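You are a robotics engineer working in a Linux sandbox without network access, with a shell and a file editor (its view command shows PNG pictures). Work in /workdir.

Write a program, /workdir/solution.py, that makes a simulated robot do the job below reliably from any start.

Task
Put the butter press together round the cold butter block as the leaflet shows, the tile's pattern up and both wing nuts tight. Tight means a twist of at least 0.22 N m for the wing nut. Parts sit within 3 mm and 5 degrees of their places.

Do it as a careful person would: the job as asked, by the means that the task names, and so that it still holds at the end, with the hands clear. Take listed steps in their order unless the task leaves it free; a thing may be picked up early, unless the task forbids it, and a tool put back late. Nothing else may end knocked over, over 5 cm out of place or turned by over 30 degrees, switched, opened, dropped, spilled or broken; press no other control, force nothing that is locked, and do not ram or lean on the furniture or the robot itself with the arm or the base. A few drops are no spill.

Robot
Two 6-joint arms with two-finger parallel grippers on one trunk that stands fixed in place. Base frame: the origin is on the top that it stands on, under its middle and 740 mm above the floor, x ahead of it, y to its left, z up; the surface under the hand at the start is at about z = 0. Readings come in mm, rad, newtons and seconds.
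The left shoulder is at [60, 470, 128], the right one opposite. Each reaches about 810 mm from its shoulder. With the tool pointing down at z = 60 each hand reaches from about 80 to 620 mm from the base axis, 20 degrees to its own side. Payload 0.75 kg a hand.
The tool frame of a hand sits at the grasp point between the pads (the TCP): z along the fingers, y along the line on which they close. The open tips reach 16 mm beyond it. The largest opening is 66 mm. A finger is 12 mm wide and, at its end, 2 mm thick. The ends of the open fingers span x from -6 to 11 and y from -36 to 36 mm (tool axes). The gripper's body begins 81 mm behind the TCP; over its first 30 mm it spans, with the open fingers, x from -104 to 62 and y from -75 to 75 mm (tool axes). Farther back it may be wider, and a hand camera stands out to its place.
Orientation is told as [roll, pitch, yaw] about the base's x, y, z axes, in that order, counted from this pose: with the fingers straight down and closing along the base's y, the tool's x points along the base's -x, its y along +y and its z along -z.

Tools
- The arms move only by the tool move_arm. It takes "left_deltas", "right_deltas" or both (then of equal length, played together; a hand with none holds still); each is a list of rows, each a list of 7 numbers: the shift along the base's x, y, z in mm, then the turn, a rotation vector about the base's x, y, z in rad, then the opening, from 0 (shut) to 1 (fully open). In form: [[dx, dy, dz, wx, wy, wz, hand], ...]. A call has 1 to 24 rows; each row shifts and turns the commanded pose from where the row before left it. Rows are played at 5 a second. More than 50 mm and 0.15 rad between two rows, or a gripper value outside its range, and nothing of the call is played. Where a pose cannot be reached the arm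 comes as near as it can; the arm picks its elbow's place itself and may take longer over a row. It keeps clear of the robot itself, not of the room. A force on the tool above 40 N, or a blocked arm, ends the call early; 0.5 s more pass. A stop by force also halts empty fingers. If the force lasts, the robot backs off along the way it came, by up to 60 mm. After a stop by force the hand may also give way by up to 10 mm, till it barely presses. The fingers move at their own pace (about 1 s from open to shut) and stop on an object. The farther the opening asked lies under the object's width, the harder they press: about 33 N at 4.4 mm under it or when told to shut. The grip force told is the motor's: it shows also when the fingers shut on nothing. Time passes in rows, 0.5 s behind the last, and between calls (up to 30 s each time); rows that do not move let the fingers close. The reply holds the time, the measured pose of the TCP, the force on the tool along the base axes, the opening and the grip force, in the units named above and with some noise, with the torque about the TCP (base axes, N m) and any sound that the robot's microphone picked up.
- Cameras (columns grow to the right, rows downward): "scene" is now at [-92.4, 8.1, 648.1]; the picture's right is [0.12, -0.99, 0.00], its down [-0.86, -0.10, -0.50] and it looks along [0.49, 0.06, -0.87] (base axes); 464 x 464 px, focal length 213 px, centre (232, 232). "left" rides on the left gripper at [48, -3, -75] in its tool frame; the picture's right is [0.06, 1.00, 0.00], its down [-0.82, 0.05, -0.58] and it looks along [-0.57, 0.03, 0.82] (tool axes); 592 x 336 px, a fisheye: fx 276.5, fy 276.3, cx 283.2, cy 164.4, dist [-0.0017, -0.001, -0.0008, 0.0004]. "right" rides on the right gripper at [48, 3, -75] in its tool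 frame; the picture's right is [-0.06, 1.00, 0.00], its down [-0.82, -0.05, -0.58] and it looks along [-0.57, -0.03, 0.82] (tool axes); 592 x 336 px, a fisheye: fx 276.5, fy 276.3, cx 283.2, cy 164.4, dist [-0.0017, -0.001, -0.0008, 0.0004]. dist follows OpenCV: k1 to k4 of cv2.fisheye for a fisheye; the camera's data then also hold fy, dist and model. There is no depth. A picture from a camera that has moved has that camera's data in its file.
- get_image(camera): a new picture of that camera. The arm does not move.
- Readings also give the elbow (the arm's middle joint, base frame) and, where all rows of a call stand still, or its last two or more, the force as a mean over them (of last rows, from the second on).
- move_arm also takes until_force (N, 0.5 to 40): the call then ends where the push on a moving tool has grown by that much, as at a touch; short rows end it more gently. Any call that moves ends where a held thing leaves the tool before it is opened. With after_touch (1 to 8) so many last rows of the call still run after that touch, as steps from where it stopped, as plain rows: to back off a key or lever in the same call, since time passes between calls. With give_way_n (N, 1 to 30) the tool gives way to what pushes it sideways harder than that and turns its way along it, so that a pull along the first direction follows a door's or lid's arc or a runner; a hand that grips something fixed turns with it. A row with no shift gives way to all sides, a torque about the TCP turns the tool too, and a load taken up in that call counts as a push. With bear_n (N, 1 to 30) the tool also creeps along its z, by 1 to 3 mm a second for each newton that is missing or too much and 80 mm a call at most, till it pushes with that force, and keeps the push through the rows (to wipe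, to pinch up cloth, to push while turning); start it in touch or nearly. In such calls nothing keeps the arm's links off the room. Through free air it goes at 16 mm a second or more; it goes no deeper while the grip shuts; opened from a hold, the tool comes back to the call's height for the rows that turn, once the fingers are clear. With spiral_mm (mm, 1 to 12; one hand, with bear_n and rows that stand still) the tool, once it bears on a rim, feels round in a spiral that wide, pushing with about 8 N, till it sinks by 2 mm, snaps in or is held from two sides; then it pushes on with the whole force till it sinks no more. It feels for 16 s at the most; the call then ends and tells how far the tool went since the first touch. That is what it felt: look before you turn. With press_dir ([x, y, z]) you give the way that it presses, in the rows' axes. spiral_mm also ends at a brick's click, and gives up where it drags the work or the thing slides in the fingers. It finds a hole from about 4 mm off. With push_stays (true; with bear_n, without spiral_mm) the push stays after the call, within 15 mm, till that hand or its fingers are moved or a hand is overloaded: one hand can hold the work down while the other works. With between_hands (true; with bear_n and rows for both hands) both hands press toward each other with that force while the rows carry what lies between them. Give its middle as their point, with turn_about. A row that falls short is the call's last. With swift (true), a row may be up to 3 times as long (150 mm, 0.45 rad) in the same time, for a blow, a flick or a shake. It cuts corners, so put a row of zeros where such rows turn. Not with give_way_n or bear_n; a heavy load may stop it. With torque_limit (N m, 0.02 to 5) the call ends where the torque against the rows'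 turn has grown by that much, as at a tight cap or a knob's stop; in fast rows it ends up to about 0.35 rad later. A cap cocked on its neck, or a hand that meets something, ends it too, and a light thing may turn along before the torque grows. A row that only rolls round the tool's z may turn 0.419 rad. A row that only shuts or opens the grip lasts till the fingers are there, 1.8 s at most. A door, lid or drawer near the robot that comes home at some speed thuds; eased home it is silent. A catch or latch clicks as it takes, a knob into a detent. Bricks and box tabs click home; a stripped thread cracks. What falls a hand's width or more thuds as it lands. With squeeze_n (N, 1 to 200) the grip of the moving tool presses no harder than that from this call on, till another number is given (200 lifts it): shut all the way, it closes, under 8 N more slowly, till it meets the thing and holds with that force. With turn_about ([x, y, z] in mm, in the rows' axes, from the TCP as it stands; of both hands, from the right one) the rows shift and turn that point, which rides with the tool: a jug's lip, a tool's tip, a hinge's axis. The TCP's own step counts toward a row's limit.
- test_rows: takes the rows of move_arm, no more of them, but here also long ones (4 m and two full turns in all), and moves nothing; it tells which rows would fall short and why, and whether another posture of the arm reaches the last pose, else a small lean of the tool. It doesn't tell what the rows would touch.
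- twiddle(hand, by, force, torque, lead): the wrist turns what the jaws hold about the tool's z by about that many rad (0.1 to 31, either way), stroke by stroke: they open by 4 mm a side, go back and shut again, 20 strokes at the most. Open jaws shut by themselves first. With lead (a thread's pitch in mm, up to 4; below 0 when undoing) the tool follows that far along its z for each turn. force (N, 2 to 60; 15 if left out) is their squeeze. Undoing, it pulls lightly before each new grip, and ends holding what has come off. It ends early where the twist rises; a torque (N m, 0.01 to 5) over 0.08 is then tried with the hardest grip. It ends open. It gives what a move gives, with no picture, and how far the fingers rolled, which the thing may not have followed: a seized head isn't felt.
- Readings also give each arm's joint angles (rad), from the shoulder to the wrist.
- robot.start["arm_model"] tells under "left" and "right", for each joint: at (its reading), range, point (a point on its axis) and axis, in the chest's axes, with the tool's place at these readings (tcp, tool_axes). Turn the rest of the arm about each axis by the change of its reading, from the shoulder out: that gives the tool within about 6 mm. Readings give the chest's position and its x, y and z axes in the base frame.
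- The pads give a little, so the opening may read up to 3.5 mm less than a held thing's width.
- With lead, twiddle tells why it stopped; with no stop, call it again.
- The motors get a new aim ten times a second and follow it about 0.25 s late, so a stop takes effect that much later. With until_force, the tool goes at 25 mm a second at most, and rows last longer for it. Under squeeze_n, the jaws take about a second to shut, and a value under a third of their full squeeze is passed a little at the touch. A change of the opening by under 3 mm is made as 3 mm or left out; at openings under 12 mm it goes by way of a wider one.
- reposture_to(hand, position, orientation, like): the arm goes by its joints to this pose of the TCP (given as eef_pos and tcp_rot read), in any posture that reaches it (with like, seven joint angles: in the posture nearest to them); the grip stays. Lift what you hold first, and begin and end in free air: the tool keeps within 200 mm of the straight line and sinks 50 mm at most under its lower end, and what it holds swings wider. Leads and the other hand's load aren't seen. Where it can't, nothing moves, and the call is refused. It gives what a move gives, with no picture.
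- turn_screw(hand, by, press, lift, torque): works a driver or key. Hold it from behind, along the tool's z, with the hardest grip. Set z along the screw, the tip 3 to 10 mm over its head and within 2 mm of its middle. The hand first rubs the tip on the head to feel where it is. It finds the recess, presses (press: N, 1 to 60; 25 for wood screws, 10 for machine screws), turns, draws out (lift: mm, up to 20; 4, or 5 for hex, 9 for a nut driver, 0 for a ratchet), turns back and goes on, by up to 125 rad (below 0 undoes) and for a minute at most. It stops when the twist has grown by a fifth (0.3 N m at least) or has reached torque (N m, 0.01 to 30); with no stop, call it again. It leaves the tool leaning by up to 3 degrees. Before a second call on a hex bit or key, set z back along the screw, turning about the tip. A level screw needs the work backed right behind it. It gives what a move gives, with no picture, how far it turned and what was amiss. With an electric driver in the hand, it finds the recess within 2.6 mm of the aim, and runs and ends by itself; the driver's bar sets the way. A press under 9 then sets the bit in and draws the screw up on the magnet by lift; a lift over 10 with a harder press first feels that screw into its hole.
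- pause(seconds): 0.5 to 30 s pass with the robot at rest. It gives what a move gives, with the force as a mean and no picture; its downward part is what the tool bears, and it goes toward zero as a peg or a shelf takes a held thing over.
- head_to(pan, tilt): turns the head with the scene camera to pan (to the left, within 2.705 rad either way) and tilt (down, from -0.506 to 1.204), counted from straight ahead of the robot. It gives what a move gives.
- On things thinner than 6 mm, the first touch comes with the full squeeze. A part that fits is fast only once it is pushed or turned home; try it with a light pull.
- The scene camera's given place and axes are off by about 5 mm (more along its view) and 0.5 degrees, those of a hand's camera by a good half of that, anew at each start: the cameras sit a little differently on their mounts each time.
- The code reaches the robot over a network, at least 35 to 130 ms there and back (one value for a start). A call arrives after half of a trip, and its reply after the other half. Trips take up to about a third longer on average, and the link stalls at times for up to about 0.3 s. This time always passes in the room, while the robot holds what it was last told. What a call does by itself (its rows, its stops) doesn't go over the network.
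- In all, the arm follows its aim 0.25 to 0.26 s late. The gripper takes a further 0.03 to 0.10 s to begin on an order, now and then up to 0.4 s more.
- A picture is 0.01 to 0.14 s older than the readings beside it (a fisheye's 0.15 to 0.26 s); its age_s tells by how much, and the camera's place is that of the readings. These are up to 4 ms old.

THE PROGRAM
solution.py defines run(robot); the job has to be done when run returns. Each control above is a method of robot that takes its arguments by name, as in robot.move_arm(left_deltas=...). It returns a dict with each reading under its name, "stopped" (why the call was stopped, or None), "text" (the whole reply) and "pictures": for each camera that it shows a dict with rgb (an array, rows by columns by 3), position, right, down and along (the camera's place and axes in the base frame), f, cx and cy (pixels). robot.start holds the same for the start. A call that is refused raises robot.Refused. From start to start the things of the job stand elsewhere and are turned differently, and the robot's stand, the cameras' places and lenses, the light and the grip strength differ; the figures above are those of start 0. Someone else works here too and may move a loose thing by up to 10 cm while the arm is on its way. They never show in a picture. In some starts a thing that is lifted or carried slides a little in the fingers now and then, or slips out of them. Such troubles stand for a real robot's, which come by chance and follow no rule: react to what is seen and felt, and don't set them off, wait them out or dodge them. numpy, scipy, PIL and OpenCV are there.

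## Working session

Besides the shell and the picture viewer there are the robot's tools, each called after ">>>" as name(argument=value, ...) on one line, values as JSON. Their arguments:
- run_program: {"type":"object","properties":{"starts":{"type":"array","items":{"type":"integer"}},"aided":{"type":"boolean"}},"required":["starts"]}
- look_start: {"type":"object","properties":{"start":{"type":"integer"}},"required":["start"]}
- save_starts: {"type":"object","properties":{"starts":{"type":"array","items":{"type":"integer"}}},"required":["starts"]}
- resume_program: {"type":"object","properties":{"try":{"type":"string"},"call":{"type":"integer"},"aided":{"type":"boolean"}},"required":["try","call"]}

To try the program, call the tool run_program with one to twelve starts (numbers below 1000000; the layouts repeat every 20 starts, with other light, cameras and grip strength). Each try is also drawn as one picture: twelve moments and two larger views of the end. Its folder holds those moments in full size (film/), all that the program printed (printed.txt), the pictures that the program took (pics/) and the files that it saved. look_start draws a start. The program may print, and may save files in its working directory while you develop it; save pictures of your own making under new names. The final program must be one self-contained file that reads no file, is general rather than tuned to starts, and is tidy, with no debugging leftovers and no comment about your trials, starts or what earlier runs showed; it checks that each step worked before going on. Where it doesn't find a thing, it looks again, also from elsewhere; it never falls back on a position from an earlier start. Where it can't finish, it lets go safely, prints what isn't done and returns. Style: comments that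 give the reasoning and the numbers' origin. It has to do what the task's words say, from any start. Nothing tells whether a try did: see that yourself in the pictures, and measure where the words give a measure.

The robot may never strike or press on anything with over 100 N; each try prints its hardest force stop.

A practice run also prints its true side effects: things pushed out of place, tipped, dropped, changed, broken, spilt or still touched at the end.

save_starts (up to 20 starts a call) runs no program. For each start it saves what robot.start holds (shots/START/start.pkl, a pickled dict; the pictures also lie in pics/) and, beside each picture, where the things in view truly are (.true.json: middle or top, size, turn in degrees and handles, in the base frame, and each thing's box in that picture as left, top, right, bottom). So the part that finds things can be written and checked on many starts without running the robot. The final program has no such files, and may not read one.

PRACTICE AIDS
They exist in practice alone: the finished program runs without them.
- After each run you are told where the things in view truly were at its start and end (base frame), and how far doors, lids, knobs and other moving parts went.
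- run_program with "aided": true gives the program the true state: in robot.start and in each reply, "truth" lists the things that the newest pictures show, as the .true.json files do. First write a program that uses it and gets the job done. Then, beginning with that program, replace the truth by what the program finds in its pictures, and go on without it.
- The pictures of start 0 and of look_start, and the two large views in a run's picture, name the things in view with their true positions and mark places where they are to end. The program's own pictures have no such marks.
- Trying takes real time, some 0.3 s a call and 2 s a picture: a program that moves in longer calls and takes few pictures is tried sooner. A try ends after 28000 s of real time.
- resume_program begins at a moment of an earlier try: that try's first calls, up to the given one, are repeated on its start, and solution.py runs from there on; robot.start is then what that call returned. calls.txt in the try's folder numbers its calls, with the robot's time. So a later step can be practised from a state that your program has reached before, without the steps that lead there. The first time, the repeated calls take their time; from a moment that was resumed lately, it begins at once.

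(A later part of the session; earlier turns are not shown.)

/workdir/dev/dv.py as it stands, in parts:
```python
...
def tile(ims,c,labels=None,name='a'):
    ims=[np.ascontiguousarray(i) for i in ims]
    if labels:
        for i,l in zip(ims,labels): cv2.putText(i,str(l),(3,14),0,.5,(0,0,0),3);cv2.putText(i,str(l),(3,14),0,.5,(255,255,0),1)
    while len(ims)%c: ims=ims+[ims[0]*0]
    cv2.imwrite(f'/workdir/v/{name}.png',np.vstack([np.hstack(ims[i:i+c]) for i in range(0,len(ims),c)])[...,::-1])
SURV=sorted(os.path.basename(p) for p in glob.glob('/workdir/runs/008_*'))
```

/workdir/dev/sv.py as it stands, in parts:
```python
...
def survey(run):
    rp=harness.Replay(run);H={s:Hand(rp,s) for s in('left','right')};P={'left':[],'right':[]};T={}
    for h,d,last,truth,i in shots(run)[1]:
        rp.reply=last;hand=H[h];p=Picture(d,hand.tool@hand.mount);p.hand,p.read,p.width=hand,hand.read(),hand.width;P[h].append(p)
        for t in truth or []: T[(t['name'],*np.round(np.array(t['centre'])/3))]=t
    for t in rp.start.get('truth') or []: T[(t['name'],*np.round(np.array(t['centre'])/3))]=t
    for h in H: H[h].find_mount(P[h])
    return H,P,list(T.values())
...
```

```bash
cd /workdir; cat dev/p6_job.py
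```

```text
from p4_hand import *  # DEV
from types import SimpleNamespace  # DEV
import harness  # DEV
from itertools import product  # DEV
np.set_printoptions(precision=2, suppress=True, linewidth=170)  # DEV
def mm(p): return (six(p) * [1e3, 1e3, 1e3, 1, 1, 1]).round(1)  # DEV
def log(*a): print(*a)  # DEV


PRESS, SWEEP, PACE, BENCH, REPEAT = 2.0, 6.0, 1.5, 5, 0
STROKES = [(-4, -5), (10, 6), (-8, -5), (14, 7), (0, 0)]
def DEBUG(*a): pass  # DEV


def flat(p):
    return shift(*p[:2, 3]) @ turn(z=heading(p))


Grip = namedtuple("Grip", "cost tool width opening low", defaults=[False])
ROLLS, GENTLE = [0, 0.5, 1], 12


def tips(x=0, y=0, z=0, yaw=0, lean=0):
    """The tool's pose with the middle of its fingertips at a point."""
    return shift(x, y, z) @ pointing_down(yaw, lean) @ shift(x=-4, z=-17)


class Kind:
    def __init__(self, name, shape, side, grip, width, opening, seats, entry, foot=0, turns=2, squeeze=200, clear=None, aside=(0, 0), own_eye=False, lean=(0.02, 0.03), loose=2.5, pinches=(), steady=0.1):
        self.pinches, self.steady = pinches, steady
        self.lean, self.loose = np.array(lean), loose
        self.name, self.shape, self.side, self.grip, self.width, self.opening = name, shape, side, grip, width, opening
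        self.clear, self.aside, self.own_eye = clear or entry + 5, aside, own_eye
        self.seats, self.entry, self.foot, self.turns, self.squeeze = seats, entry, foot, turns, squeeze


class Part:
    def __init__(self, kind, place=None, seat=None):
        self.kind, self.place, self.seat = kind, place, seat


ACROSS = turn(z=np.pi / 2)
KINDS = {
    "tile": Kind("pattern tile", TILE, "right", tips(z=10.5, lean=0.19), 50, 66, [shift(z=FLOOR)], 8, own_eye=True),
    "butter": Kind("cold butter block", BUTTER, "right", tips(z=14, lean=0.1), 48, 66, [shift(z=42)], 0, squeeze=8),
    "long": Kind("long side board", LONG_BOARD, "left", tips(z=54), 12, 30, [shift(0, i * SLOT_Y, FLOOR) for i in BOTH], 8, clear=60, aside=(-1, 1.5), lean=(0.015, 0.06)),
    "end": Kind("short end board", END_BOARD, "left", tips(z=45), 12, 30, [shift(i * NOTCH_X, 0, BASE_TOP) @ ACROSS for i in BOTH], 56, lean=(0.06, 0.015), loose=22),
    "peg": Kind("red peg", PEG, "left", tips(x=2.5, z=38), 14, 30, [shift(i * HOLE_X, j * HOLE_Y, 12) for j in BOTH for i in BOTH], 18, turns=2, clear=79, aside=(-1, 1.5), lean=(0.05, 0.06), loose=11),
    "bar": Kind("plunger bar", BAR, "right", tips(z=18.5), 32, 54, [shift(z=76)], 45, foot=15.7, lean=(0.01, 0.06), loose=7),
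    "collar": Kind("spacer collar", COLLAR, "right", tips(z=2), 26, 42, [shift(i * ROD_X, 0, 106) for i in BOTH], 30.5, turns=12, lean=(0.001, 0.08), loose=22, own_eye=True,
                   pinches=[apply(turn(z=a * np.pi / 12), [(-13, 0, 6), (13, 0, 6)]) for a in range(12)], steady=0.5),
    "nut": Kind("wing nut", NUT, "right", ACROSS @ tips(x=-4, z=1), 44, 58, [shift(i * ROD_X, 0, 118) for i in BOTH], 18.5, own_eye=True, loose=12, turns=12, lean=(0.001, 0.02),
                pinches=[[(-22, 0, 17), (22, 0, 17)], [(0, 0, 0), (0, 0, 12)]], steady=0.55),
}


def ring(count, span=2 * np.pi):
    return [turn(z=span * i / count) for i in range(count)]


WAYS = {"wing nut": ring(6, np.pi) + [spin @ turn(x=tilt) @ turn(z=roll) for spin in ring(16) for tilt, roll in ((1.57, 0), (1.57, 0.35), (1.57, -0.35), (2.05, 0))],
        "spacer collar": [np.eye(4)] + [spin @ turn(x=0.5) for spin in ring(8)]}


POST = np.array([(27 * np.cos(a), 27 * np.sin(a), z) for a in np.arange(16) * np.pi / 8 for z in range(0, 450, 15)])


class Job:
    def __init__(self, robot):
        self.robot = robot
        self.hands = {side: Hand(robot, side) for side in ("right", "left")}
        self.loose, self.placed = [], []

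    def park(self, hand):
        hand.travel(shift(260, 450 * np.sign(hand.shoulder[1]), 260) @ pointing_down())

    def strain(self, hand, tool):
        """How awkward a pose is for an arm."""
        q = hand.joints(tool)
        return 100 * (not hand.reaches(tool)) + max(hand.stretch(tool) - 560, 0) / 10 + 0.3 * q[5] ** 2 + q[3] ** 2

    def other(self, hand):
        return self.hands["left" if hand.side == "right" else "right"]

    def load(self, hand):
        """The pose of what a hand holds, counted from the base."""
        return inv(hand.base) @ hand.tool @ hand.grip

    def sight(self, picture, shape, place, doubt, tries=4, but=None):
        """Fits a shape in a picture, near a pose in the room."""
        base = picture.hand.base
        picture.others = [(part.kind.shape, base @ part.seat) for part in self.placed if part is not but]
        picture.others += [(hand.held.shape, base @ self.load(hand)) for hand in self.hands.values()
                           if hand.held and hand is not but]
        if shape is not BASE:
            picture.others.append((BASE, base))
        found = search([picture], shape, place, doubt, tries)
        if found.score < 0.6:
            wider = search([picture], shape, place, np.multiply(doubt, [1, 1, 3, 4, 4, 1]), 8).place
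            found = best_of([found, search([picture], shape, wider, doubt)])
        return found.place, found.score

    def watch(self, hand):
        """Brings a hand to where it sees the press from the side, obliquely."""
        toward = -np.sign(hand.shoulder[1]) * 0.95
        hand.travel(flat(hand.base) @ turn(z=toward) @ tips(x=-185, z=60, lean=0.7), FULL_OPENING)
        hand.slide((0, 0, 0))
        self.see_base(hand, [0.01, 0.01, 0.01, 4, 4, 3])

    def see_base(self, hand, doubt=(0.006, 0.006, 0.008, 2, 2, 1.5)):
        picture = hand.look()
        base, score = self.sight(picture, BASE, hand.base, doubt)
        if score < 0.6 or distance(base, hand.base) > 3: log(" base", hand.side[0], round(score, 2), mm(inv(hand.base) @ base))
        assert score > 0.45
        hand.base = base
        DEBUG(self, picture, BASE, base)  # DEV
        return picture

    def ground(self, points):
        """The height of the table, or of a mat, under points."""
        on = [np.all(np.abs(apply(inv(mat), points)[..., :2]) < MAT.points.max(0)[:2] + 1.5, -1) for mat in self.mats]
        return MAT.points[:, 2].max() * np.any(on, 0)

    def obstacles(self, hand, but):
        """Points of all that a hand must keep clear of."""
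        things = [(part.kind.shape, part.place) for part in self.loose if part is not but]
        things += [(BASE, hand.base)] + [(part.kind.shape, hand.base @ part.seat) for part in self.placed if part is not but]
        return np.vstack([apply(place, shape.points[::2]) for shape, place in things] + [self.leaflet, POST])

    def trouble(self, hand, tool, opening, obstacles):
        """How much speaks against a pose: up to 5 is nothing to worry about."""
        depth = gripper_depth(apply(inv(tool), obstacles), opening).max()
        corners = apply(tool, BODY_CORNERS)
        return self.strain(hand, tool) + 2 * max(depth + 5, 0) + max(12 - np.min(corners[:, 2] - self.ground(corners)), 0)

    def above_ground(self, tool, *widths):
        """A pose, raised as far as the fingertips need while they close."""
        corners = apply(tool, [finger(TIP_CORNERS, side, width) for side in BOTH for width in widths])
        return shift(z=max(np.max(self.ground(corners) + 0.5 - corners[..., 2]), 0)) @ tool

    def final_grips(self, part):
        """Poses that take a part the way it is put in, each with a cost."""
        kind = part.kind
        if slope(part.place) < 0.3:
            for spin in ring(2 if kind.shape is NUT else kind.turns):
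                tool = part.place @ spin @ kind.grip
                raised = self.above_ground(tool, kind.width, kind.opening)
                yield Grip(distance(tool, raised), raised, kind.width, kind.opening)

    def turning_grips(self, part):
        """Poses that pinch a part at any lean, each with a cost. The more
        they come from the part's top side, the better they can stand it up."""
        for ends in apply(part.place, part.kind.pinches):
            for a, b in (ends, ends[::-1]):
                width = np.linalg.norm(b - a)
                x, y, z = (b - a) / width
                for roll, lean in product(z * np.array(ROLLS), np.arange(-0.9, 0.91, 0.1)):
                    if abs(z) < 0.45:
                        # The tips' lower corner goes 8 mm below the pinch.
                        attitude = turn(z=np.arctan2(-x, y)) @ turn(x=roll) @ pointing_down(0, lean)
                        tool = shift(*(a + b) / 2 - (0, 0, 8)) @ attitude @ shift(-4 - np.clip(10 * lean, -5, 5), 0, -17)
                        raised = self.above_ground(tool, width, width + 5)
                        hold = 9.5 - distance(tool, raised) - abs(z - roll) * width / 2
                        pitch = np.arccos(np.clip(-tool[:3, 2] @ part.place[:3, 2], -1, 1))
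                        yield Grip(max(4 - hold, 0) ** 2 / 2 + 8 * abs(z - roll) + pitch + 10 * max(pitch - 0.7, 0), raised, width, width + 14, hold < 5)

    def choose(self, hand, grips, but):
        """The best of some grips, with its trouble added to its cost."""
        obstacles = self.obstacles(hand, but)
        rated = [grip._replace(cost=grip.cost + self.trouble(hand, grip.tool, grip.opening, obstacles)) for grip in grips]
        return min(rated, key=lambda grip: grip.cost, default=Grip(np.inf, None, 0, 0))

    def inspect(self, hand, part):
        """Finds just how a part lies, from two sides."""
        kind = part.kind
        middle = shift(*apply(part.place, kind.shape.middle))
        rise = max(apply(part.place, kind.shape.points)[:, 2].max() - middle[2, 3] + 45, 55)
        pictures, yaws = [], np.arange(16) * np.pi / 8
        for _ in range(2):
            view = self.choose(hand, [Grip(lean, middle @ pointing_down(yaw, lean) @ shift(20, 0, -17 - rise), 0, FULL_OPENING)
                                      for yaw in yaws for lean in (0, 0.3)], None).tool
            yaws = heading(view) + np.pi + np.array([-1.3, -1, 1, 1.3])
            hand.travel(view, FULL_OPENING)
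            pictures.append(hand.look())
        middle = apply(part.place, kind.shape.middle)
        found = orient(pictures, kind.shape, middle, WAYS[kind.name], [0.12, 0.12, 0.12 * (kind.shape is not COLLAR) + 0.001, 4, 4, 4])
        log(" seen", round(found.score, 2), apply(found.place, kind.shape.middle), "slope", round(slope(found.place), 2))
        for picture in pictures: DEBUG(self, picture, kind.shape, found.place)  # DEV
        part.place = found.place
        if slope(part.place) < 0.35 and np.ptp(self.ground(apply(part.place, kind.shape.points))) == 0 or slope(part.place) < 0.2:
            part.place = shift(*apply(part.place, kind.shape.middle)) @ turn(z=heading(part.place)) @ shift(*-kind.shape.middle)

    def grasp(self, hand, part, grip):
        kind, tool = part.kind, grip.tool
        hand.travel(shift(z=32) @ tool, min(grip.opening + 10, FULL_OPENING))
        hand.settle(shift(z=20) @ tool, within=1.5, tries=3)
        picture = hand.look()
        found, score = self.sight(picture, kind.shape, part.place, [0.01, 0.01, 0.01, 1.5, 1.5, 1.5])
        DEBUG(self, picture, kind.shape, found)  # DEV
        moved = (apply(found, kind.shape.middle) - apply(part.place, kind.shape.middle)) * (1, 1, 0.5)
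        log(" near", round(score, 2), moved)
        part.place, tool = shift(*moved) @ part.place, shift(*moved) @ tool
        hand.play(hand.line(hand.aim, hand.command(tool)), grip.opening, pace=8, still=2)
        log(" at", mm(inv(tool) @ hand.tool), hand.force)
        if grip.low:
            hand.play([], grip.width + 5, still=2)
            hand.play([], still=3, bear_n=2, press_dir=[0, 0, -1])
            log(" felt", mm(inv(tool) @ hand.tool), hand.force)
            hand.slide((0, 0, 2), still=0)
        hand.play([], 0, still=8, squeeze_n=GENTLE if grip.low else kind.squeeze)
        log(" shut", hand.width, hand.reply[hand.side + "_grip_force"], mm(inv(tool) @ hand.tool))
        assert abs(hand.width + 1 - grip.width) < 6
        hand.held, hand.grip = kind, inv(tool) @ part.place
        hand.hold(inv(hand.tool) @ part.place)
        hand.rise(35)

    def free_spot(self, hand, part):
        """A place on the nearest mat with room round it, at an easy reach."""
        obstacles = self.obstacles(hand, part)[:, :2]
        spots = [apply(mat, (x, y, 8)) for mat in self.mats for x, y in product(range(-80, 81, 20), repeat=2)]
        return max(spots, key=lambda spot: min(np.linalg.norm(obstacles - spot[:2], axis=1).min(), 130)
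                   - 0.3 * abs(np.linalg.norm(spot - hand.shoulder) - 370))

    def lay_down(self, hand, part):
        """Sets the load down, upright if the arm can lean far enough for that,
        else as it lay, but turned so that the next grip can do it."""
        kind, spot = part.kind, self.free_spot(hand, part)
        picture = hand.look()
        found = search([picture], kind.shape, hand.tool @ hand.grip, [0.08, 0.08, 0.08, 2, 2, 2])
        DEBUG(self, picture, kind.shape, found.place)  # DEV
        log(" in hand", round(found.score, 2), mm(inv(hand.tool @ hand.grip) @ found.place))
        if found.score > 0.5:
            hand.grip = inv(hand.tool) @ found.place
        toward = heading(turn(z=np.arctan2(*(spot - hand.shoulder)[1::-1])))
        upright, lying, width = [], [], hand.width + 2
        for yaw, lean in product(np.arange(16) * np.pi / 8, np.arange(-1, 1.01, 0.05)):
            place = pointing_down(yaw, lean) @ hand.grip
            points = apply(place, kind.shape.points)
            tool = shift(*spot - (*points.mean(0)[:2], points[:, 2].min())) @ pointing_down(yaw, lean)
            if slope(place) < kind.steady and not getattr(self, 'keep_lying', 0):
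                upright.append(Grip(4 * slope(place) / kind.steady, tool, width, width + 14))
            if abs(slope(place) - slope(part.place)) < 0.1:
                lying.append(Grip(5 * abs(np.cos(np.arctan2(place[1, 2], place[0, 2]) - toward)) + 20 * abs(place[2, 0]), tool, width, width + 14))
        cost, tool, *_ = self.choose(hand, upright, part)
        if cost > 12:
            cost, tool, *_ = self.choose(hand, lying, part)
        part.place = tool @ hand.grip
        log(" lay", round(cost, 1), spot, "slope", round(slope(part.place), 2), "q", hand.joints(tool))
        hand.travel(shift(z=25) @ tool)
        hand.settle(shift(z=10) @ tool, within=2, tries=2)
        hand.play([hand.command(shift(z=-0.5) @ tool)], pace=4, still=2)
        log(" down", mm(inv(tool) @ hand.tool), hand.force)
        hand.play([], width + 6, still=5)
        hand.held = None
        hand.play([], width + 14, still=2)
        hand.rise(40)

    def pick(self, hand, part):
        kind = part.kind
        for _ in range(4):
            self.inspect(hand, part)
            grip = self.choose(hand, self.final_grips(part), part)
            log(" final", round(grip.cost, 1))
            if grip.cost < 12:
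                return self.grasp(hand, part, grip)
            grip = self.choose(hand, self.turning_grips(part), part)
            log(" turning", round(grip.cost, 1), grip.width, "lean", round(np.arcsin(-grip.tool[2, 0]), 2), "roll", round(grip.tool[2, 1], 2), "tips", apply(grip.tool, (4, 0, 17)))
            self.grasp(hand, part, grip)
            self.lay_down(hand, part)
        raise RuntimeError("no grip")

    def measure(self, hand):
        """Sees where the base is, and how the load sits in the fingers."""
        assert hand.width > 0.6 * hand.held.width, "lost"
        picture = self.see_base(hand, [0.002, 0.002, 0.006, 1.5, 1.5, 0.5])
        if not hand.held.own_eye:
            picture = self.see_base(self.other(hand))
        base = picture.hand.base
        found, score = self.sight(picture, hand.held.shape, base @ self.load(hand), [0.006, 0.06, 0.006, 3, 0.3, 2], but=hand)
        DEBUG(self, picture, hand.held.shape, found)  # DEV
        grip = inv(hand.tool) @ hand.base @ inv(base) @ found
        log(" held", round(score, 2), mm(inv(hand.grip) @ grip))
        hand.hold(grip)

    def over(self, hand, seat):
        """The load's pose, counted from its seat."""
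        return inv(seat) @ self.load(hand)

    def feel_in(self, hand, seat, lean):
        """Presses the load lightly on the rim and wiggles it till it sinks."""
        kind = hand.held
        height = lambda: self.over(hand, seat)[2, 3]
        options = dict(bear_n=PRESS, press_dir=[0, 0, -1])
        hand.play([], still=4, **options)
        log(" press", mm(self.over(hand, seat)), hand.force)
        foot = flat(hand.base) @ shift(*(seat @ self.over(hand, seat) @ shift(z=kind.foot))[:3, 3])
        middle = inv(foot) @ hand.aim
        length = kind.shape.points[:, 0].max()
        def wiggle(row, size=1):
            x, y, spin = size * np.sin(2 * np.pi * row / np.array([48, -12, 8]))
            upright = lean * np.clip(row / 12 - 1, 0, 1)
            return foot @ shift(*np.sign(lean) * (9 * x, 5.5 * y)) @ turn(upright[1], -upright[0], min(2 / length, 0.04) * spin) @ middle
        row = 0
        trace = []
        while height() > kind.loose and row < 120:
            before = height()
            hand.play([wiggle(row + i + 1) for i in range(6)], **options)
            row += 6
            trace.append(round(height(), 1))
            while kind.loose < height() < before - 5:
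                before, row = height(), max(row, 24)
                hand.play([wiggle(row, 0)], still=4, **options)
                trace.append(f"d{height():.1f}")
        log("  ", *trace)
        hand.play([shift(z=max(hand.force[2], 0) / 2) @ wiggle(24, 0)], pace=3, still=1)
        hand.aim = hand.read()
        return height() < kind.loose

    def put(self, hand, part, seat):
        kind = part.kind
        outward = np.where(seat[:2, 3] < 0, -1, 1)
        lean = outward * kind.lean
        if kind.shape is PEG:
            seat = seat @ turn(z=outward[1] * np.pi / 2)
        else:
            seat = min((seat @ turn(z=2 * np.pi * i / kind.turns) for i in range(kind.turns)),
                       key=lambda place: self.strain(hand, hand.base @ place @ inv(hand.grip)))
        tilted = shift(*seat[:3, 3]) @ shift(*outward * kind.aside) @ turn(-lean[1], lean[0]) @ pose(seat[:3, :3])
        at = lambda rise: hand.base @ shift(z=rise) @ tilted @ inv(hand.grip)
        assert not hand.travel(at(kind.clear + 15))
        for attempt in range(BENCH):
            hand.settle(at(kind.clear + 3), within=2, tries=2)
            self.measure(hand)
            hand.settle(at(kind.clear), within=0.8, tries=4)
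            if kind.clear > kind.entry + 10:
                for rise in (kind.entry + 22, kind.entry + 4):
                    hand.aim = between(hand.aim, hand.read(), 0.7)
                    hand.play([hand.command(at(rise))], pace=8, still=2)
            log(" hover", mm(self.over(hand, seat)))
            done = self.feel_in(hand, seat, lean)
            if REPEAT: self.measure(hand)  # DEV
            log(" ->", done, mm(self.over(hand, seat)))
            if done and attempt >= REPEAT:
                break
            hand.rise(kind.clear + 3 - self.over(hand, seat)[2, 3])
        else:
            raise RuntimeError("no way in")
        self.release(hand, part, seat)

    def release(self, hand, part, seat):
        kind = part.kind
        if kind.shape is NUT:
            seat = shift(*seat[:2, 3], self.load(hand)[2, 3]) @ turn(z=heading(self.load(hand)))
        hand.play([], min(kind.width + 4, FULL_OPENING), still=5)
        hand.held = None
        hand.rise(18, pace=5)
        hand.slide((0, 0, 45), FULL_OPENING, still=4)
        part.seat = seat
        self.placed.append(part)
        for eye in (hand, self.other(hand)):
            picture = self.see_base(eye)
            found, score = self.sight(picture, kind.shape, eye.base @ seat, [0.02, 0.02, 0.02, 1.5, 1.5, 3], but=part)
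            DEBUG(self, picture, kind.shape, found)  # DEV
            log(" placed", round(score, 2), mm(inv(eye.base @ seat) @ found))

    def fit_part(self, key, index=0):
        kind = KINDS[key]
        hand = self.hands[kind.side]
        part = next(part for part in self.loose if part.kind.name == kind.name)
        part.kind = kind
        log("==", key, index, "call", self.robot.n)
        self.pick(hand, part)
        self.loose.remove(part)
        self.put(hand, part, kind.seats[index])

    def see_nut(self, hand, part, doubt):
        picture = hand.look()
        found, score = self.sight(picture, NUT, hand.base @ part.seat, [0.01, 0.01, doubt, 1, 1, 2], but=part)
        DEBUG(self, picture, NUT, found)  # DEV
        seen = inv(hand.base) @ found
        log("  nut", round(score, 2), mm(inv(part.seat) @ seen), round(seen[2, 3] - 118, 1))
        assert score > 0.5
        part.seat = shift(*seen[:3, 3]) @ turn(z=heading(seen))

    def screw(self, hand, part, lowest=-4.0):
        """Turns a nut down in half turns till it is tight or at a height."""
        obstacles = self.obstacles(hand, part)

        def tool_at(wrist):
            tool = hand.base @ part.seat @ part.kind.grip
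            return tool @ turn(z=wrist - hand.joints(tool)[5])

        def start():
            return end - np.pi + (hand.joints(hand.base @ part.seat @ part.kind.grip)[5] - end + 0.3) % np.pi - 0.3

        end = min(np.arange(0.6, 2.7, 0.2), key=lambda end: sum(
            self.trouble(hand, tool_at(end - back), 56, obstacles) for back in np.linspace(0, 3.4, 8)))
        hand.travel(shift(z=40) @ tool_at(start()), 60)
        self.see_nut(hand, part, 0.15)
        hand.settle(shift(z=28) @ tool_at(start()), within=1, tries=3)
        for _ in range(24):
            hand.play([hand.command(tool_at(start()))], 56, pace=8, still=1)
            hand.play([], 0, still=3)
            assert hand.width > 36
            left = (part.seat[2, 3] - 118 - lowest) * 2 * np.pi / 1.25
            angle, before = min(end - start(), left), hand.tool
            stopped = hand.roll(angle, 0.3 if part.seat[2, 3] > 120 else 0.08, sink=angle * 0.2, torque_limit=0.12)
            turned = (hand.joints(hand.tool) - hand.joints(before))[5]
            log(" stroke", round(angle, 2), round(turned, 2), hand.width, hand.force, hand.reply["right_torque"][2], stopped)
            part.seat = part.seat @ shift(z=-0.2 * turned) @ turn(z=-turned)
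            if stopped:
                harness.save("snug", self.robot, self)  # DEV
                for k in range(20):
                    stopped = hand.roll(0.04, 0.05, still=2)
                    log("  ", round((hand.joints(hand.tool) - hand.joints(before))[5], 3), hand.width, hand.force, hand.reply["right_torque"][2], stopped, hand.reply.get("sound"))
                    if hand.reply["right_torque"][2] > 0.6: break
                stopped = True
            hand.play([], 56, still=3)
            if stopped or angle == left:
                break
            hand.roll(start() - hand.joints(hand.tool)[5], 0.4, still=2)
            self.see_nut(hand, part, 0.05)
            hand.aim = between(hand.aim, hand.read(), 0.8)
        hand.rise(35)

    def drag_base(self, hand, goal):
        grip = tips(z=23, lean=0.19)
        flip = min((turn(z=a) for a in (0, np.pi)), key=lambda f: sum(self.strain(hand, b @ f @ grip) for b in (hand.base, goal)))
        grip = flip @ grip
        hand.travel(shift(z=45) @ hand.base @ grip, 62)
        self.see_base(hand)
        hand.settle(shift(z=14) @ hand.base @ grip, within=1, tries=3)
        hand.play([hand.command(shift(z=-1.5) @ hand.base @ grip)], pace=5, still=2)
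        log(" at grip", mm(inv(hand.base @ grip) @ hand.tool), hand.force)
        hand.play([], 0, still=6, squeeze_n=200)
        log(" shut", hand.width, hand.force)
        hand.aim = hand.read()
        start, grip = hand.base, inv(hand.base) @ hand.tool
        count = int(max(distance(start, goal) / 12, abs(heading(inv(start) @ goal)) / 0.09)) + 1
        lead = np.zeros(4)
        for step in range(count + 3):
            wanted = between(start, goal, min(1, (step + 1) / count))
            lead[2] += np.clip(0.4 * (hand.force[2] + 5), -3, 4)
            hand.play([hand.command(shift(*lead[:3]) @ wanted @ turn(z=lead[3]) @ grip)], pace=8, still=1)
            now = hand.tool @ inv(grip)
            lead += 0.6 * np.r_[wanted[:2, 3] - now[:2, 3], 0, heading(inv(now) @ wanted)]
            log(" drag", mm(inv(wanted) @ now), lead, hand.force, hand.width)
            if hand.width < 50:
                break
        hand.base = flat(now)
        hand.play([hand.command(shift(z=3) @ hand.base @ grip)], pace=10, still=2)
        hand.play([], 62, still=4)
        hand.slide((0, 0, 60), FULL_OPENING, pace=8)
        hand.base, score = self.sight(hand.look(), BASE, hand.base, [0.01, 0.01, 0.04, 5, 5, 1.5])
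        log(" base now", round(score, 2), mm(hand.base), mm(inv(flat(now)) @ hand.base))
        assert score > 0.6
```

```bash
cd /workdir; for f in harness aid sv dv t31 t33 lg mv; do echo "#### $f"; cat dev/$f.py; done; cat solution.py
```

```text
#### harness
"""records every call, so that a try can be replayed and examined offline"""
import pickle, sys, io, contextlib, traceback, time, cv2, numpy as np
def pack(o):
    if not isinstance(o,dict) or not o.get('pictures'): return o
    o=dict(o);o['pictures']={c:dict(p,rgb=cv2.imencode('.png',p['rgb'],[cv2.IMWRITE_PNG_COMPRESSION,1])[1]) for c,p in o['pictures'].items()};return o
def unpack(o):
    if not isinstance(o,dict) or not o.get('pictures'): return o
    o=dict(o);o['pictures']={c:dict(p,rgb=cv2.imdecode(p['rgb'],1)) for c,p in o['pictures'].items()};return o
class Rec:
    def __init__(s,robot):
        s._r=robot;s.spent={};s.start=robot.start;s.Refused=robot.Refused;s._f=open('log.pkl','wb');s.n=0;s.last=s.reply=robot.start;s._w(('start',{},pack(robot.start)))
    def _w(s,x): pickle.dump(x,s._f);s._f.flush()
    def __getattr__(s,name):
        def call(**kw):
            s.n+=1
            t=time.time()
            try: o=getattr(s._r,name)(**kw);s.spent[name]=s.spent.get(name,0)+time.time()-t
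            except s.Refused as e: s._w((name,kw,('refused',str(e))));raise
            s._w((name,kw,pack(o)));s.last=o;return o
        return call
def load(run):
    out=[]
    with open(run if run.endswith('.pkl') else f'/workdir/runs/{run}/log.pkl','rb') as f:
        while True:
            try: out.append(pickle.load(f))
            except (EOFError,pickle.UnpicklingError): return out
class End(BaseException): pass
class Replay:
    class Refused(Exception): pass
    def __init__(s,run,upto=10**9): s.log=load(run);s.start=unpack(s.log[0][2]);s.n=0;s.upto=upto;s.last=s.reply=s.start
    def __getattr__(s,name):
        def call(**kw):
            s.n+=1
            if s.n>=len(s.log) or s.n>s.upto or s.log[s.n][0]!=name: raise End(f'{s.n} {name}')
            o=s.log[s.n][2]
            if isinstance(o,tuple): raise s.Refused(o[1])
            s.last=o;return unpack(o)
        return call
def go(robot,fn):
    r=Rec(robot);t=time.time()
    with open('out.txt','w',buffering=1) as f, contextlib.redirect_stdout(f):
        try: fn(r)
        except Exception: traceback.print_exc(file=f)
    lines=open('out.txt').read().splitlines()
    print(f'{time.time()-t:.0f}s real',{k[:4]:round(v) for k,v in r.spent.items()},'|',(lines[-1] if lines else '')[:200])

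class _P(pickle.Pickler):
    def persistent_id(s,o): return 'robot' if isinstance(o,(Rec,Replay)) else None
def save(name,robot,obj):
    with open(f'cp_{name}.pkl','wb') as f: _P(f).dump(obj)
    print('CHECKPOINT',name,'call',robot.n)
def restore(run,name,robot):
    class U(pickle.Unpickler):
        def persistent_load(s,i): return robot
    return U(open(f'/workdir/runs/{run}/cp_{name}.pkl','rb')).load()
#### aid
from p6_job import *
from ex import calib,tpose,wide
HEIGHT={'pattern tile':20,'cold butter block':34,'long side board':64,'short end board':56,'red peg':62,'plunger bar':30,'spacer collar':12,'wing nut':25}
def from_truth(job,truth):
    job.loose=[]
    for t in truth:
        for k in KINDS.values():
            if k.name==t['name']:
                P=tpose(t,HEIGHT[k.name])
                if t.get('tilt',0)>60: P=shift(*t['centre'])@turn(z=np.radians(t['yaw']))@turn(x=np.pi/2)@shift(z=-12.5)
                job.loose.append(SimpleNamespace(kind=k,place=P,seat=None))
def begin(robot):
    job=Job(robot);from_truth(job,robot.start['truth']);print(len(job.loose),'parts')
    job.hands,Bs=calib(robot)
    for s,h in job.hands.items(): h.base=Bs[s]@turn(z=np.pi*(Bs['right'][0,0]<0))
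    R,L=job.hands['right'],job.hands['left'];h,o=(R,L) if R.base[1,3]<0 else (L,R)
    job.drag_base(h,shift(230,0)@turn(z=-.17));job.park(h)
    g=np.sign(o.shoulder[1]);o.travel(shift(200,g*120,230)@pointing_down(-g*1.));o.base,sc=job.sight(o.look(),BASE,h.base,[.01,.01,.03,8,8,2]);print(' other',sc,mm(inv(h.base)@o.base))
    if o is L: job.park(L)
    return job
import p6_job
def DEBUG(job,picture,shape,place):
    from dv import show
    picture.drawn=getattr(picture,'drawn',[])+[picture.outline(shape,place)[1]]
    im=cv2.resize(picture.rgb.astype(np.uint8),None,fx=2,fy=2,interpolation=cv2.INTER_CUBIC)
    for k,u in enumerate(picture.drawn):
        for a in u: cv2.circle(im,tuple(((a+.5)*2-.5).round().astype(int)),1,[(0,0,255),(255,0,255),(0,255,255)][k%3],-1)
    cv2.imwrite(f'm_{job.robot.n:04d}.jpg',im[::-1,::-1,::-1])
p6_job.DEBUG=DEBUG
def resume(run,name,robot):
    job=harness.restore(run,name,robot)
    for p in job.loose+job.placed: p.kind=next(k for k in KINDS.values() if k.name==p.kind.name)
    job.loose=[Part(p.kind,p.place,p.seat) for p in job.loose];job.placed=[Part(p.kind,p.place,p.seat) for p in job.placed]
    for h in job.hands.values():
        h.__dict__.pop('reply',None)
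        if h.held: h.held=next(k for k in KINDS.values() if k.name==h.held.name)
    return job
def sent_of(side,chain):
    """the real command's orientation after replaying (run, last call) pairs"""
    from dv import readpose
    S=None
    for run,last in chain:
        L=harness.load(run)
        if S is None: S=readpose(L[0][2],side)
        for n,kw,o in L[1:last+1]:
            if isinstance(o,dict) and side+'_deltas' in kw:
                for r in kw[side+'_deltas']: S=turn(*r[3:6])@S
                if o['stopped']: S=readpose(o,side)
    return S
#### sv
"""survey data of the 008 runs, offline"""
from dv import *
from p4_hand import *
def mm(p): return (six(p) * [1e3, 1e3, 1e3, 1, 1, 1]).round(1)
def survey(run):
    rp=harness.Replay(run);H={s:Hand(rp,s) for s in('left','right')};P={'left':[],'right':[]};T={}
    for h,d,last,truth,i in shots(run)[1]:
        rp.reply=last;hand=H[h];p=Picture(d,hand.tool@hand.mount);p.hand,p.read,p.width=hand,hand.read(),hand.width;P[h].append(p)
        for t in truth or []: T[(t['name'],*np.round(np.array(t['centre'])/3))]=t
    for t in rp.start.get('truth') or []: T[(t['name'],*np.round(np.array(t['centre'])/3))]=t
    for h in H: H[h].find_mount(P[h])
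    return H,P,list(T.values())
def grid(cell,x=(60,620),y=(-600,600)): return np.stack(np.meshgrid(np.arange(*x,cell),np.arange(*y,cell),[0.],indexing='ij'),-1)[:,:,0].astype(np.float32)
#### dv
import sys; sys.path.insert(0,'/workdir/dev')
from p2_vision import *
import harness, pickle, time, glob, os
np.set_printoptions(precision=2,suppress=True,linewidth=170)
def campose(d):
    u,_,v=np.linalg.svd(np.array([d['right'],d['down'],d['along']]).T);return pose(u@v,d['position'])
def readpose(o,h): return pose(Rotation.from_euler('xyz',o[h+'_tcp_rot']).as_matrix(),o[h+'_eef_pos'])@pointing_down()
def shots(run):
    """(hand, picture data, last readings, truth, call number)"""
    L=harness.load(run);last=L[0][2];out=[]
    for i,(n,kw,o) in enumerate(L):
        if n=='get_image': out.append((kw['camera'],harness.unpack(o)['pictures'][kw['camera']],last,o.get('truth'),i))
        elif isinstance(o,dict) and 'left_eef_pos' in o: last=o
    return harness.unpack(L[0][2]),out
def show(pic,items,s=3,crop=None,gamma=1,centre=None):
    im=cv2.resize((255*(pic.rgb/255)**gamma).astype(np.uint8),None,fx=s,fy=s,interpolation=cv2.INTER_CUBIC);us=[]
    for k,(sh,M) in enumerate(items):
        u=pic.outline(sh,M)[1];us.append(u)
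        for a in u: cv2.circle(im,tuple(((a+.5)*s-.5).round().astype(int)),1,[(0,0,255),(255,0,255),(0,255,255),(255,0,0)][k%4],-1)
    if crop:
        u=us[0] if centre is None else np.array([centre])
        if len(u)==0: u=np.array([[296,168]])
        c=((u.min(0)+u.max(0))/2*s).astype(int);w,h=crop
        im=cv2.copyMakeBorder(im,h,h,w,w,0)[c[1]+h//2:c[1]+h//2+h,c[0]+w//2:c[0]+w//2+w]
    return np.ascontiguousarray(im[::-1,::-1])
def tile(ims,c,labels=None,name='a'):
    ims=[np.ascontiguousarray(i) for i in ims]
    if labels:
        for i,l in zip(ims,labels): cv2.putText(i,str(l),(3,14),0,.5,(0,0,0),3);cv2.putText(i,str(l),(3,14),0,.5,(255,255,0),1)
    while len(ims)%c: ims=ims+[ims[0]*0]
    cv2.imwrite(f'/workdir/v/{name}.png',np.vstack([np.hstack(ims[i:i+c]) for i in range(0,len(ims),c)])[...,::-1])
SURV=sorted(os.path.basename(p) for p in glob.glob('/workdir/runs/008_*'))
#### t31
from dv import *
from aid import *
def prep(robot):
    job=resume('026_start17','seen',robot);R=job.hands['right']
    job.mats=[shift(371,-312)@turn(z=-np.pi/2)]
    job.leaflet=np.array([(510+.55*z,y,z) for y in range(-260,261,15) for z in range(0,266,15)])
    P=pickle.load(open('/workdir/v/small.pkl','rb'))
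    job.loose=[SimpleNamespace(kind=KINDS[k],place=p,seat=None) for k,p in zip(('nut','nut','collar','collar'),P)]
    return job
if __name__=='__main__':
    job=prep(harness.Replay('026_start17'));R=job.hands['right']
    for part in job.loose:
        t=time.time()
        for g in (job.final_grips,job.turning_grips):
            c,tool=job.choose(R,g(part),part.kind.opening,part)
            if tool is not None: print(part.kind.name,g.__name__,round(c,1),"lean", round(np.arcsin(-tool[2, 0]), 2), "roll", round(tool[2, 1], 2), "tips", apply(tool, (4, 0, 17)), "q", R.joints(tool),round(time.time()-t,2))
        print(job.free_spot(R,part))
#### t33
from sv import *
G=grid(4.)
for run in SURV[:int(sys.argv[1])]:
    H,P,T=survey(run);tb=[t for t in T if 'base' in t['name']][0]
    for h in H:
        t0=time.time();out=[]
        for p in P[h]:
            (m,place),=scan([p],BASE,np.eye(4),G,1)
            e=np.linalg.norm(place[:2,3]-tb['centre'][:2]);dy=(np.degrees(heading(place))-tb['yaw']+90)%180-90
            out.append(f"{m:.2f}/{e:.0f}/{dy:.0f}")
        print(run[-2:],h[0],*out,round(time.time()-t0,1))
#### lg
"""python3 dev/lg.py run first last [side]: the calls of a run"""
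import sys; sys.path.insert(0,'/workdir/dev')
from harness import *
np.set_printoptions(precision=1,suppress=True,linewidth=200)
L=load(sys.argv[1])
for i in range(int(sys.argv[2]),min(int(sys.argv[3])+1,len(L))):
    n,kw,o=L[i]
    if isinstance(o,tuple): print(i,n,o);continue
    s='left' if 'left_deltas' in kw or kw.get('hand')=='left' or kw.get('camera')=='left' else 'right'
    if len(sys.argv)>4 and sys.argv[4] in('left','right'): s=sys.argv[4]
    rows=kw.get(s+'_deltas',[])
    print(i,n[:4],s[0],len(rows),{k:v for k,v in kw.items() if 'deltas' not in k and k!='camera'},'t',o.get('t'),o.get(s+'_eef_pos'),'w',o.get(s+'_gripper_width'),'g',o.get(s+'_grip_force'),'F',o.get(s+'_wrist_force'),o['stopped'] or '',o.get('sound',''))
    if 'text' in sys.argv: print('   ',o['text'][:600])
#### mv
"""python3 dev/mv.py run glob cols scale [x0 y0 x1 y1]: tiles saved debug pictures"""
from dv import *
fs=sorted(f for g in sys.argv[2].split(',') for f in glob.glob(f'/workdir/runs/{sys.argv[1]}/{g}.jpg'));s=float(sys.argv[4]);c=[int(a) for a in sys.argv[5:]]
ims=[cv2.imread(f)[...,::-1] for f in fs];ims=[cv2.resize(i,(1184,672),interpolation=cv2.INTER_CUBIC) for i in ims]
if c: ims=[i[c[1]:c[3],c[0]:c[2]] for i in ims]
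tile([cv2.resize(i,None,fx=s,fy=s,interpolation=cv2.INTER_AREA if s<1 else cv2.INTER_CUBIC) for i in ims],int(sys.argv[3]),[os.path.basename(f)[:-4] for f in fs])
import sys; sys.path.insert(0,'/workdir/dev')
from t31 import *
def tr(robot): return [(t['name'][0],t['centre'],t['yaw'],t['tilt']) for t in robot.last['truth'] if (t['name']=='wing nut' and t['centre'][2]>60) or t['name'] in('plunger bar',)]
def main(robot):
    job=resume('032_start17','snug',robot);R,L=job.hands['right'],job.hands['left'];R.aim=R.sent=R.read();R.opening=66
    job.loose[0].place=shift(395,-374,3)
    first=Part(KINDS['nut'],None,shift(100*np.sign(R.base[0,0]),0,118.4)@turn(z=np.radians(125+3)-heading(R.base)))
    job.placed.append(first)
    c=shift(z=60)@R.read();q=R.joints(c)
    robot.reply=robot.reposture_to(hand='right',position=c[:3,3].tolist(),orientation=Rotation.from_matrix((c@inv(pointing_down()))[:3,:3]).as_euler('xyz').tolist(),like=[q[0],q[1],0,*q[2:]]);R.aim=R.sent=c
    job.fit_part('nut',int(R.base[0,0]<0));harness.save('second',robot,job);log(tr(robot))
    job.screw(R,job.placed[-1]);job.see_base(L);log(tr(robot))
    job.screw(R,first);job.see_base(L);log(tr(robot))
    job.screw(R,job.placed[-1]);job.see_base(L);log(tr(robot))
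    print('done')
def run(robot): harness.go(robot,main)
```

```bash
cd /workdir/dev; cat > t34.py <<'E'
from sv import *
H,P,T=survey(SURV[1])
for t in T: print(t['name'],t['centre'],t.get('yaw'),t.get('tilt'))
tile([p.rgb.astype(np.uint8)[::-1,::-1] for p in P['right']+P['left']],3)
E
python3 t34.py; cd ..; python3 - <<'E'
import cv2,numpy as np
ims=[cv2.imread(f'/workdir/shots/{i}/pics/'+sorted(f for f in __import__('os').listdir(f'/workdir/shots/{i}/pics') if 'scene' in f and f.endswith('png'))[0]) for i in range(12)]
cv2.imwrite('v/b.png',np.vstack([np.hstack([im[60:340] for im in ims[i:i+3]]) for i in range(0,12,3)]))
E
```

```text
butter press base [344.0, 126.0, 68.0] -176.0 0
pattern tile [215.0, -348.0, 16.0] 159.0 7
cold butter block [172.0, -161.0, 17.0] -103.0 0
long side board [260.0, 392.0, 40.0] -89.0 0
short end board [383.0, 427.0, 36.0] -89.0 0
spacer collar [474.0, -283.0, 14.0] 135.0 0
long side board [318.0, 393.0, 40.0] -89.0 0
short end board [398.0, 301.0, 36.0] -89.0 0
spacer collar [488.0, -86.0, 11.0] -111.0 32
red peg [459.0, 460.0, 39.0] 91.0 0
red peg [459.0, 424.0, 39.0] 91.0 0
red peg [460.0, 388.0, 39.0] 91.0 0
red peg [461.0, 352.0, 39.0] 91.0 0
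plunger bar [345.0, -307.0, 23.0] -85.0 0
wing nut [290.0, -138.0, 17.0] 69.0 90
wing nut [504.0, -357.0, 9.0] 150.0 90
green parts board [360.0, 364.0, 12.0] -89.0 0
vinegar cruet [275.0, -690.0, 46.0] 90.0 0
```

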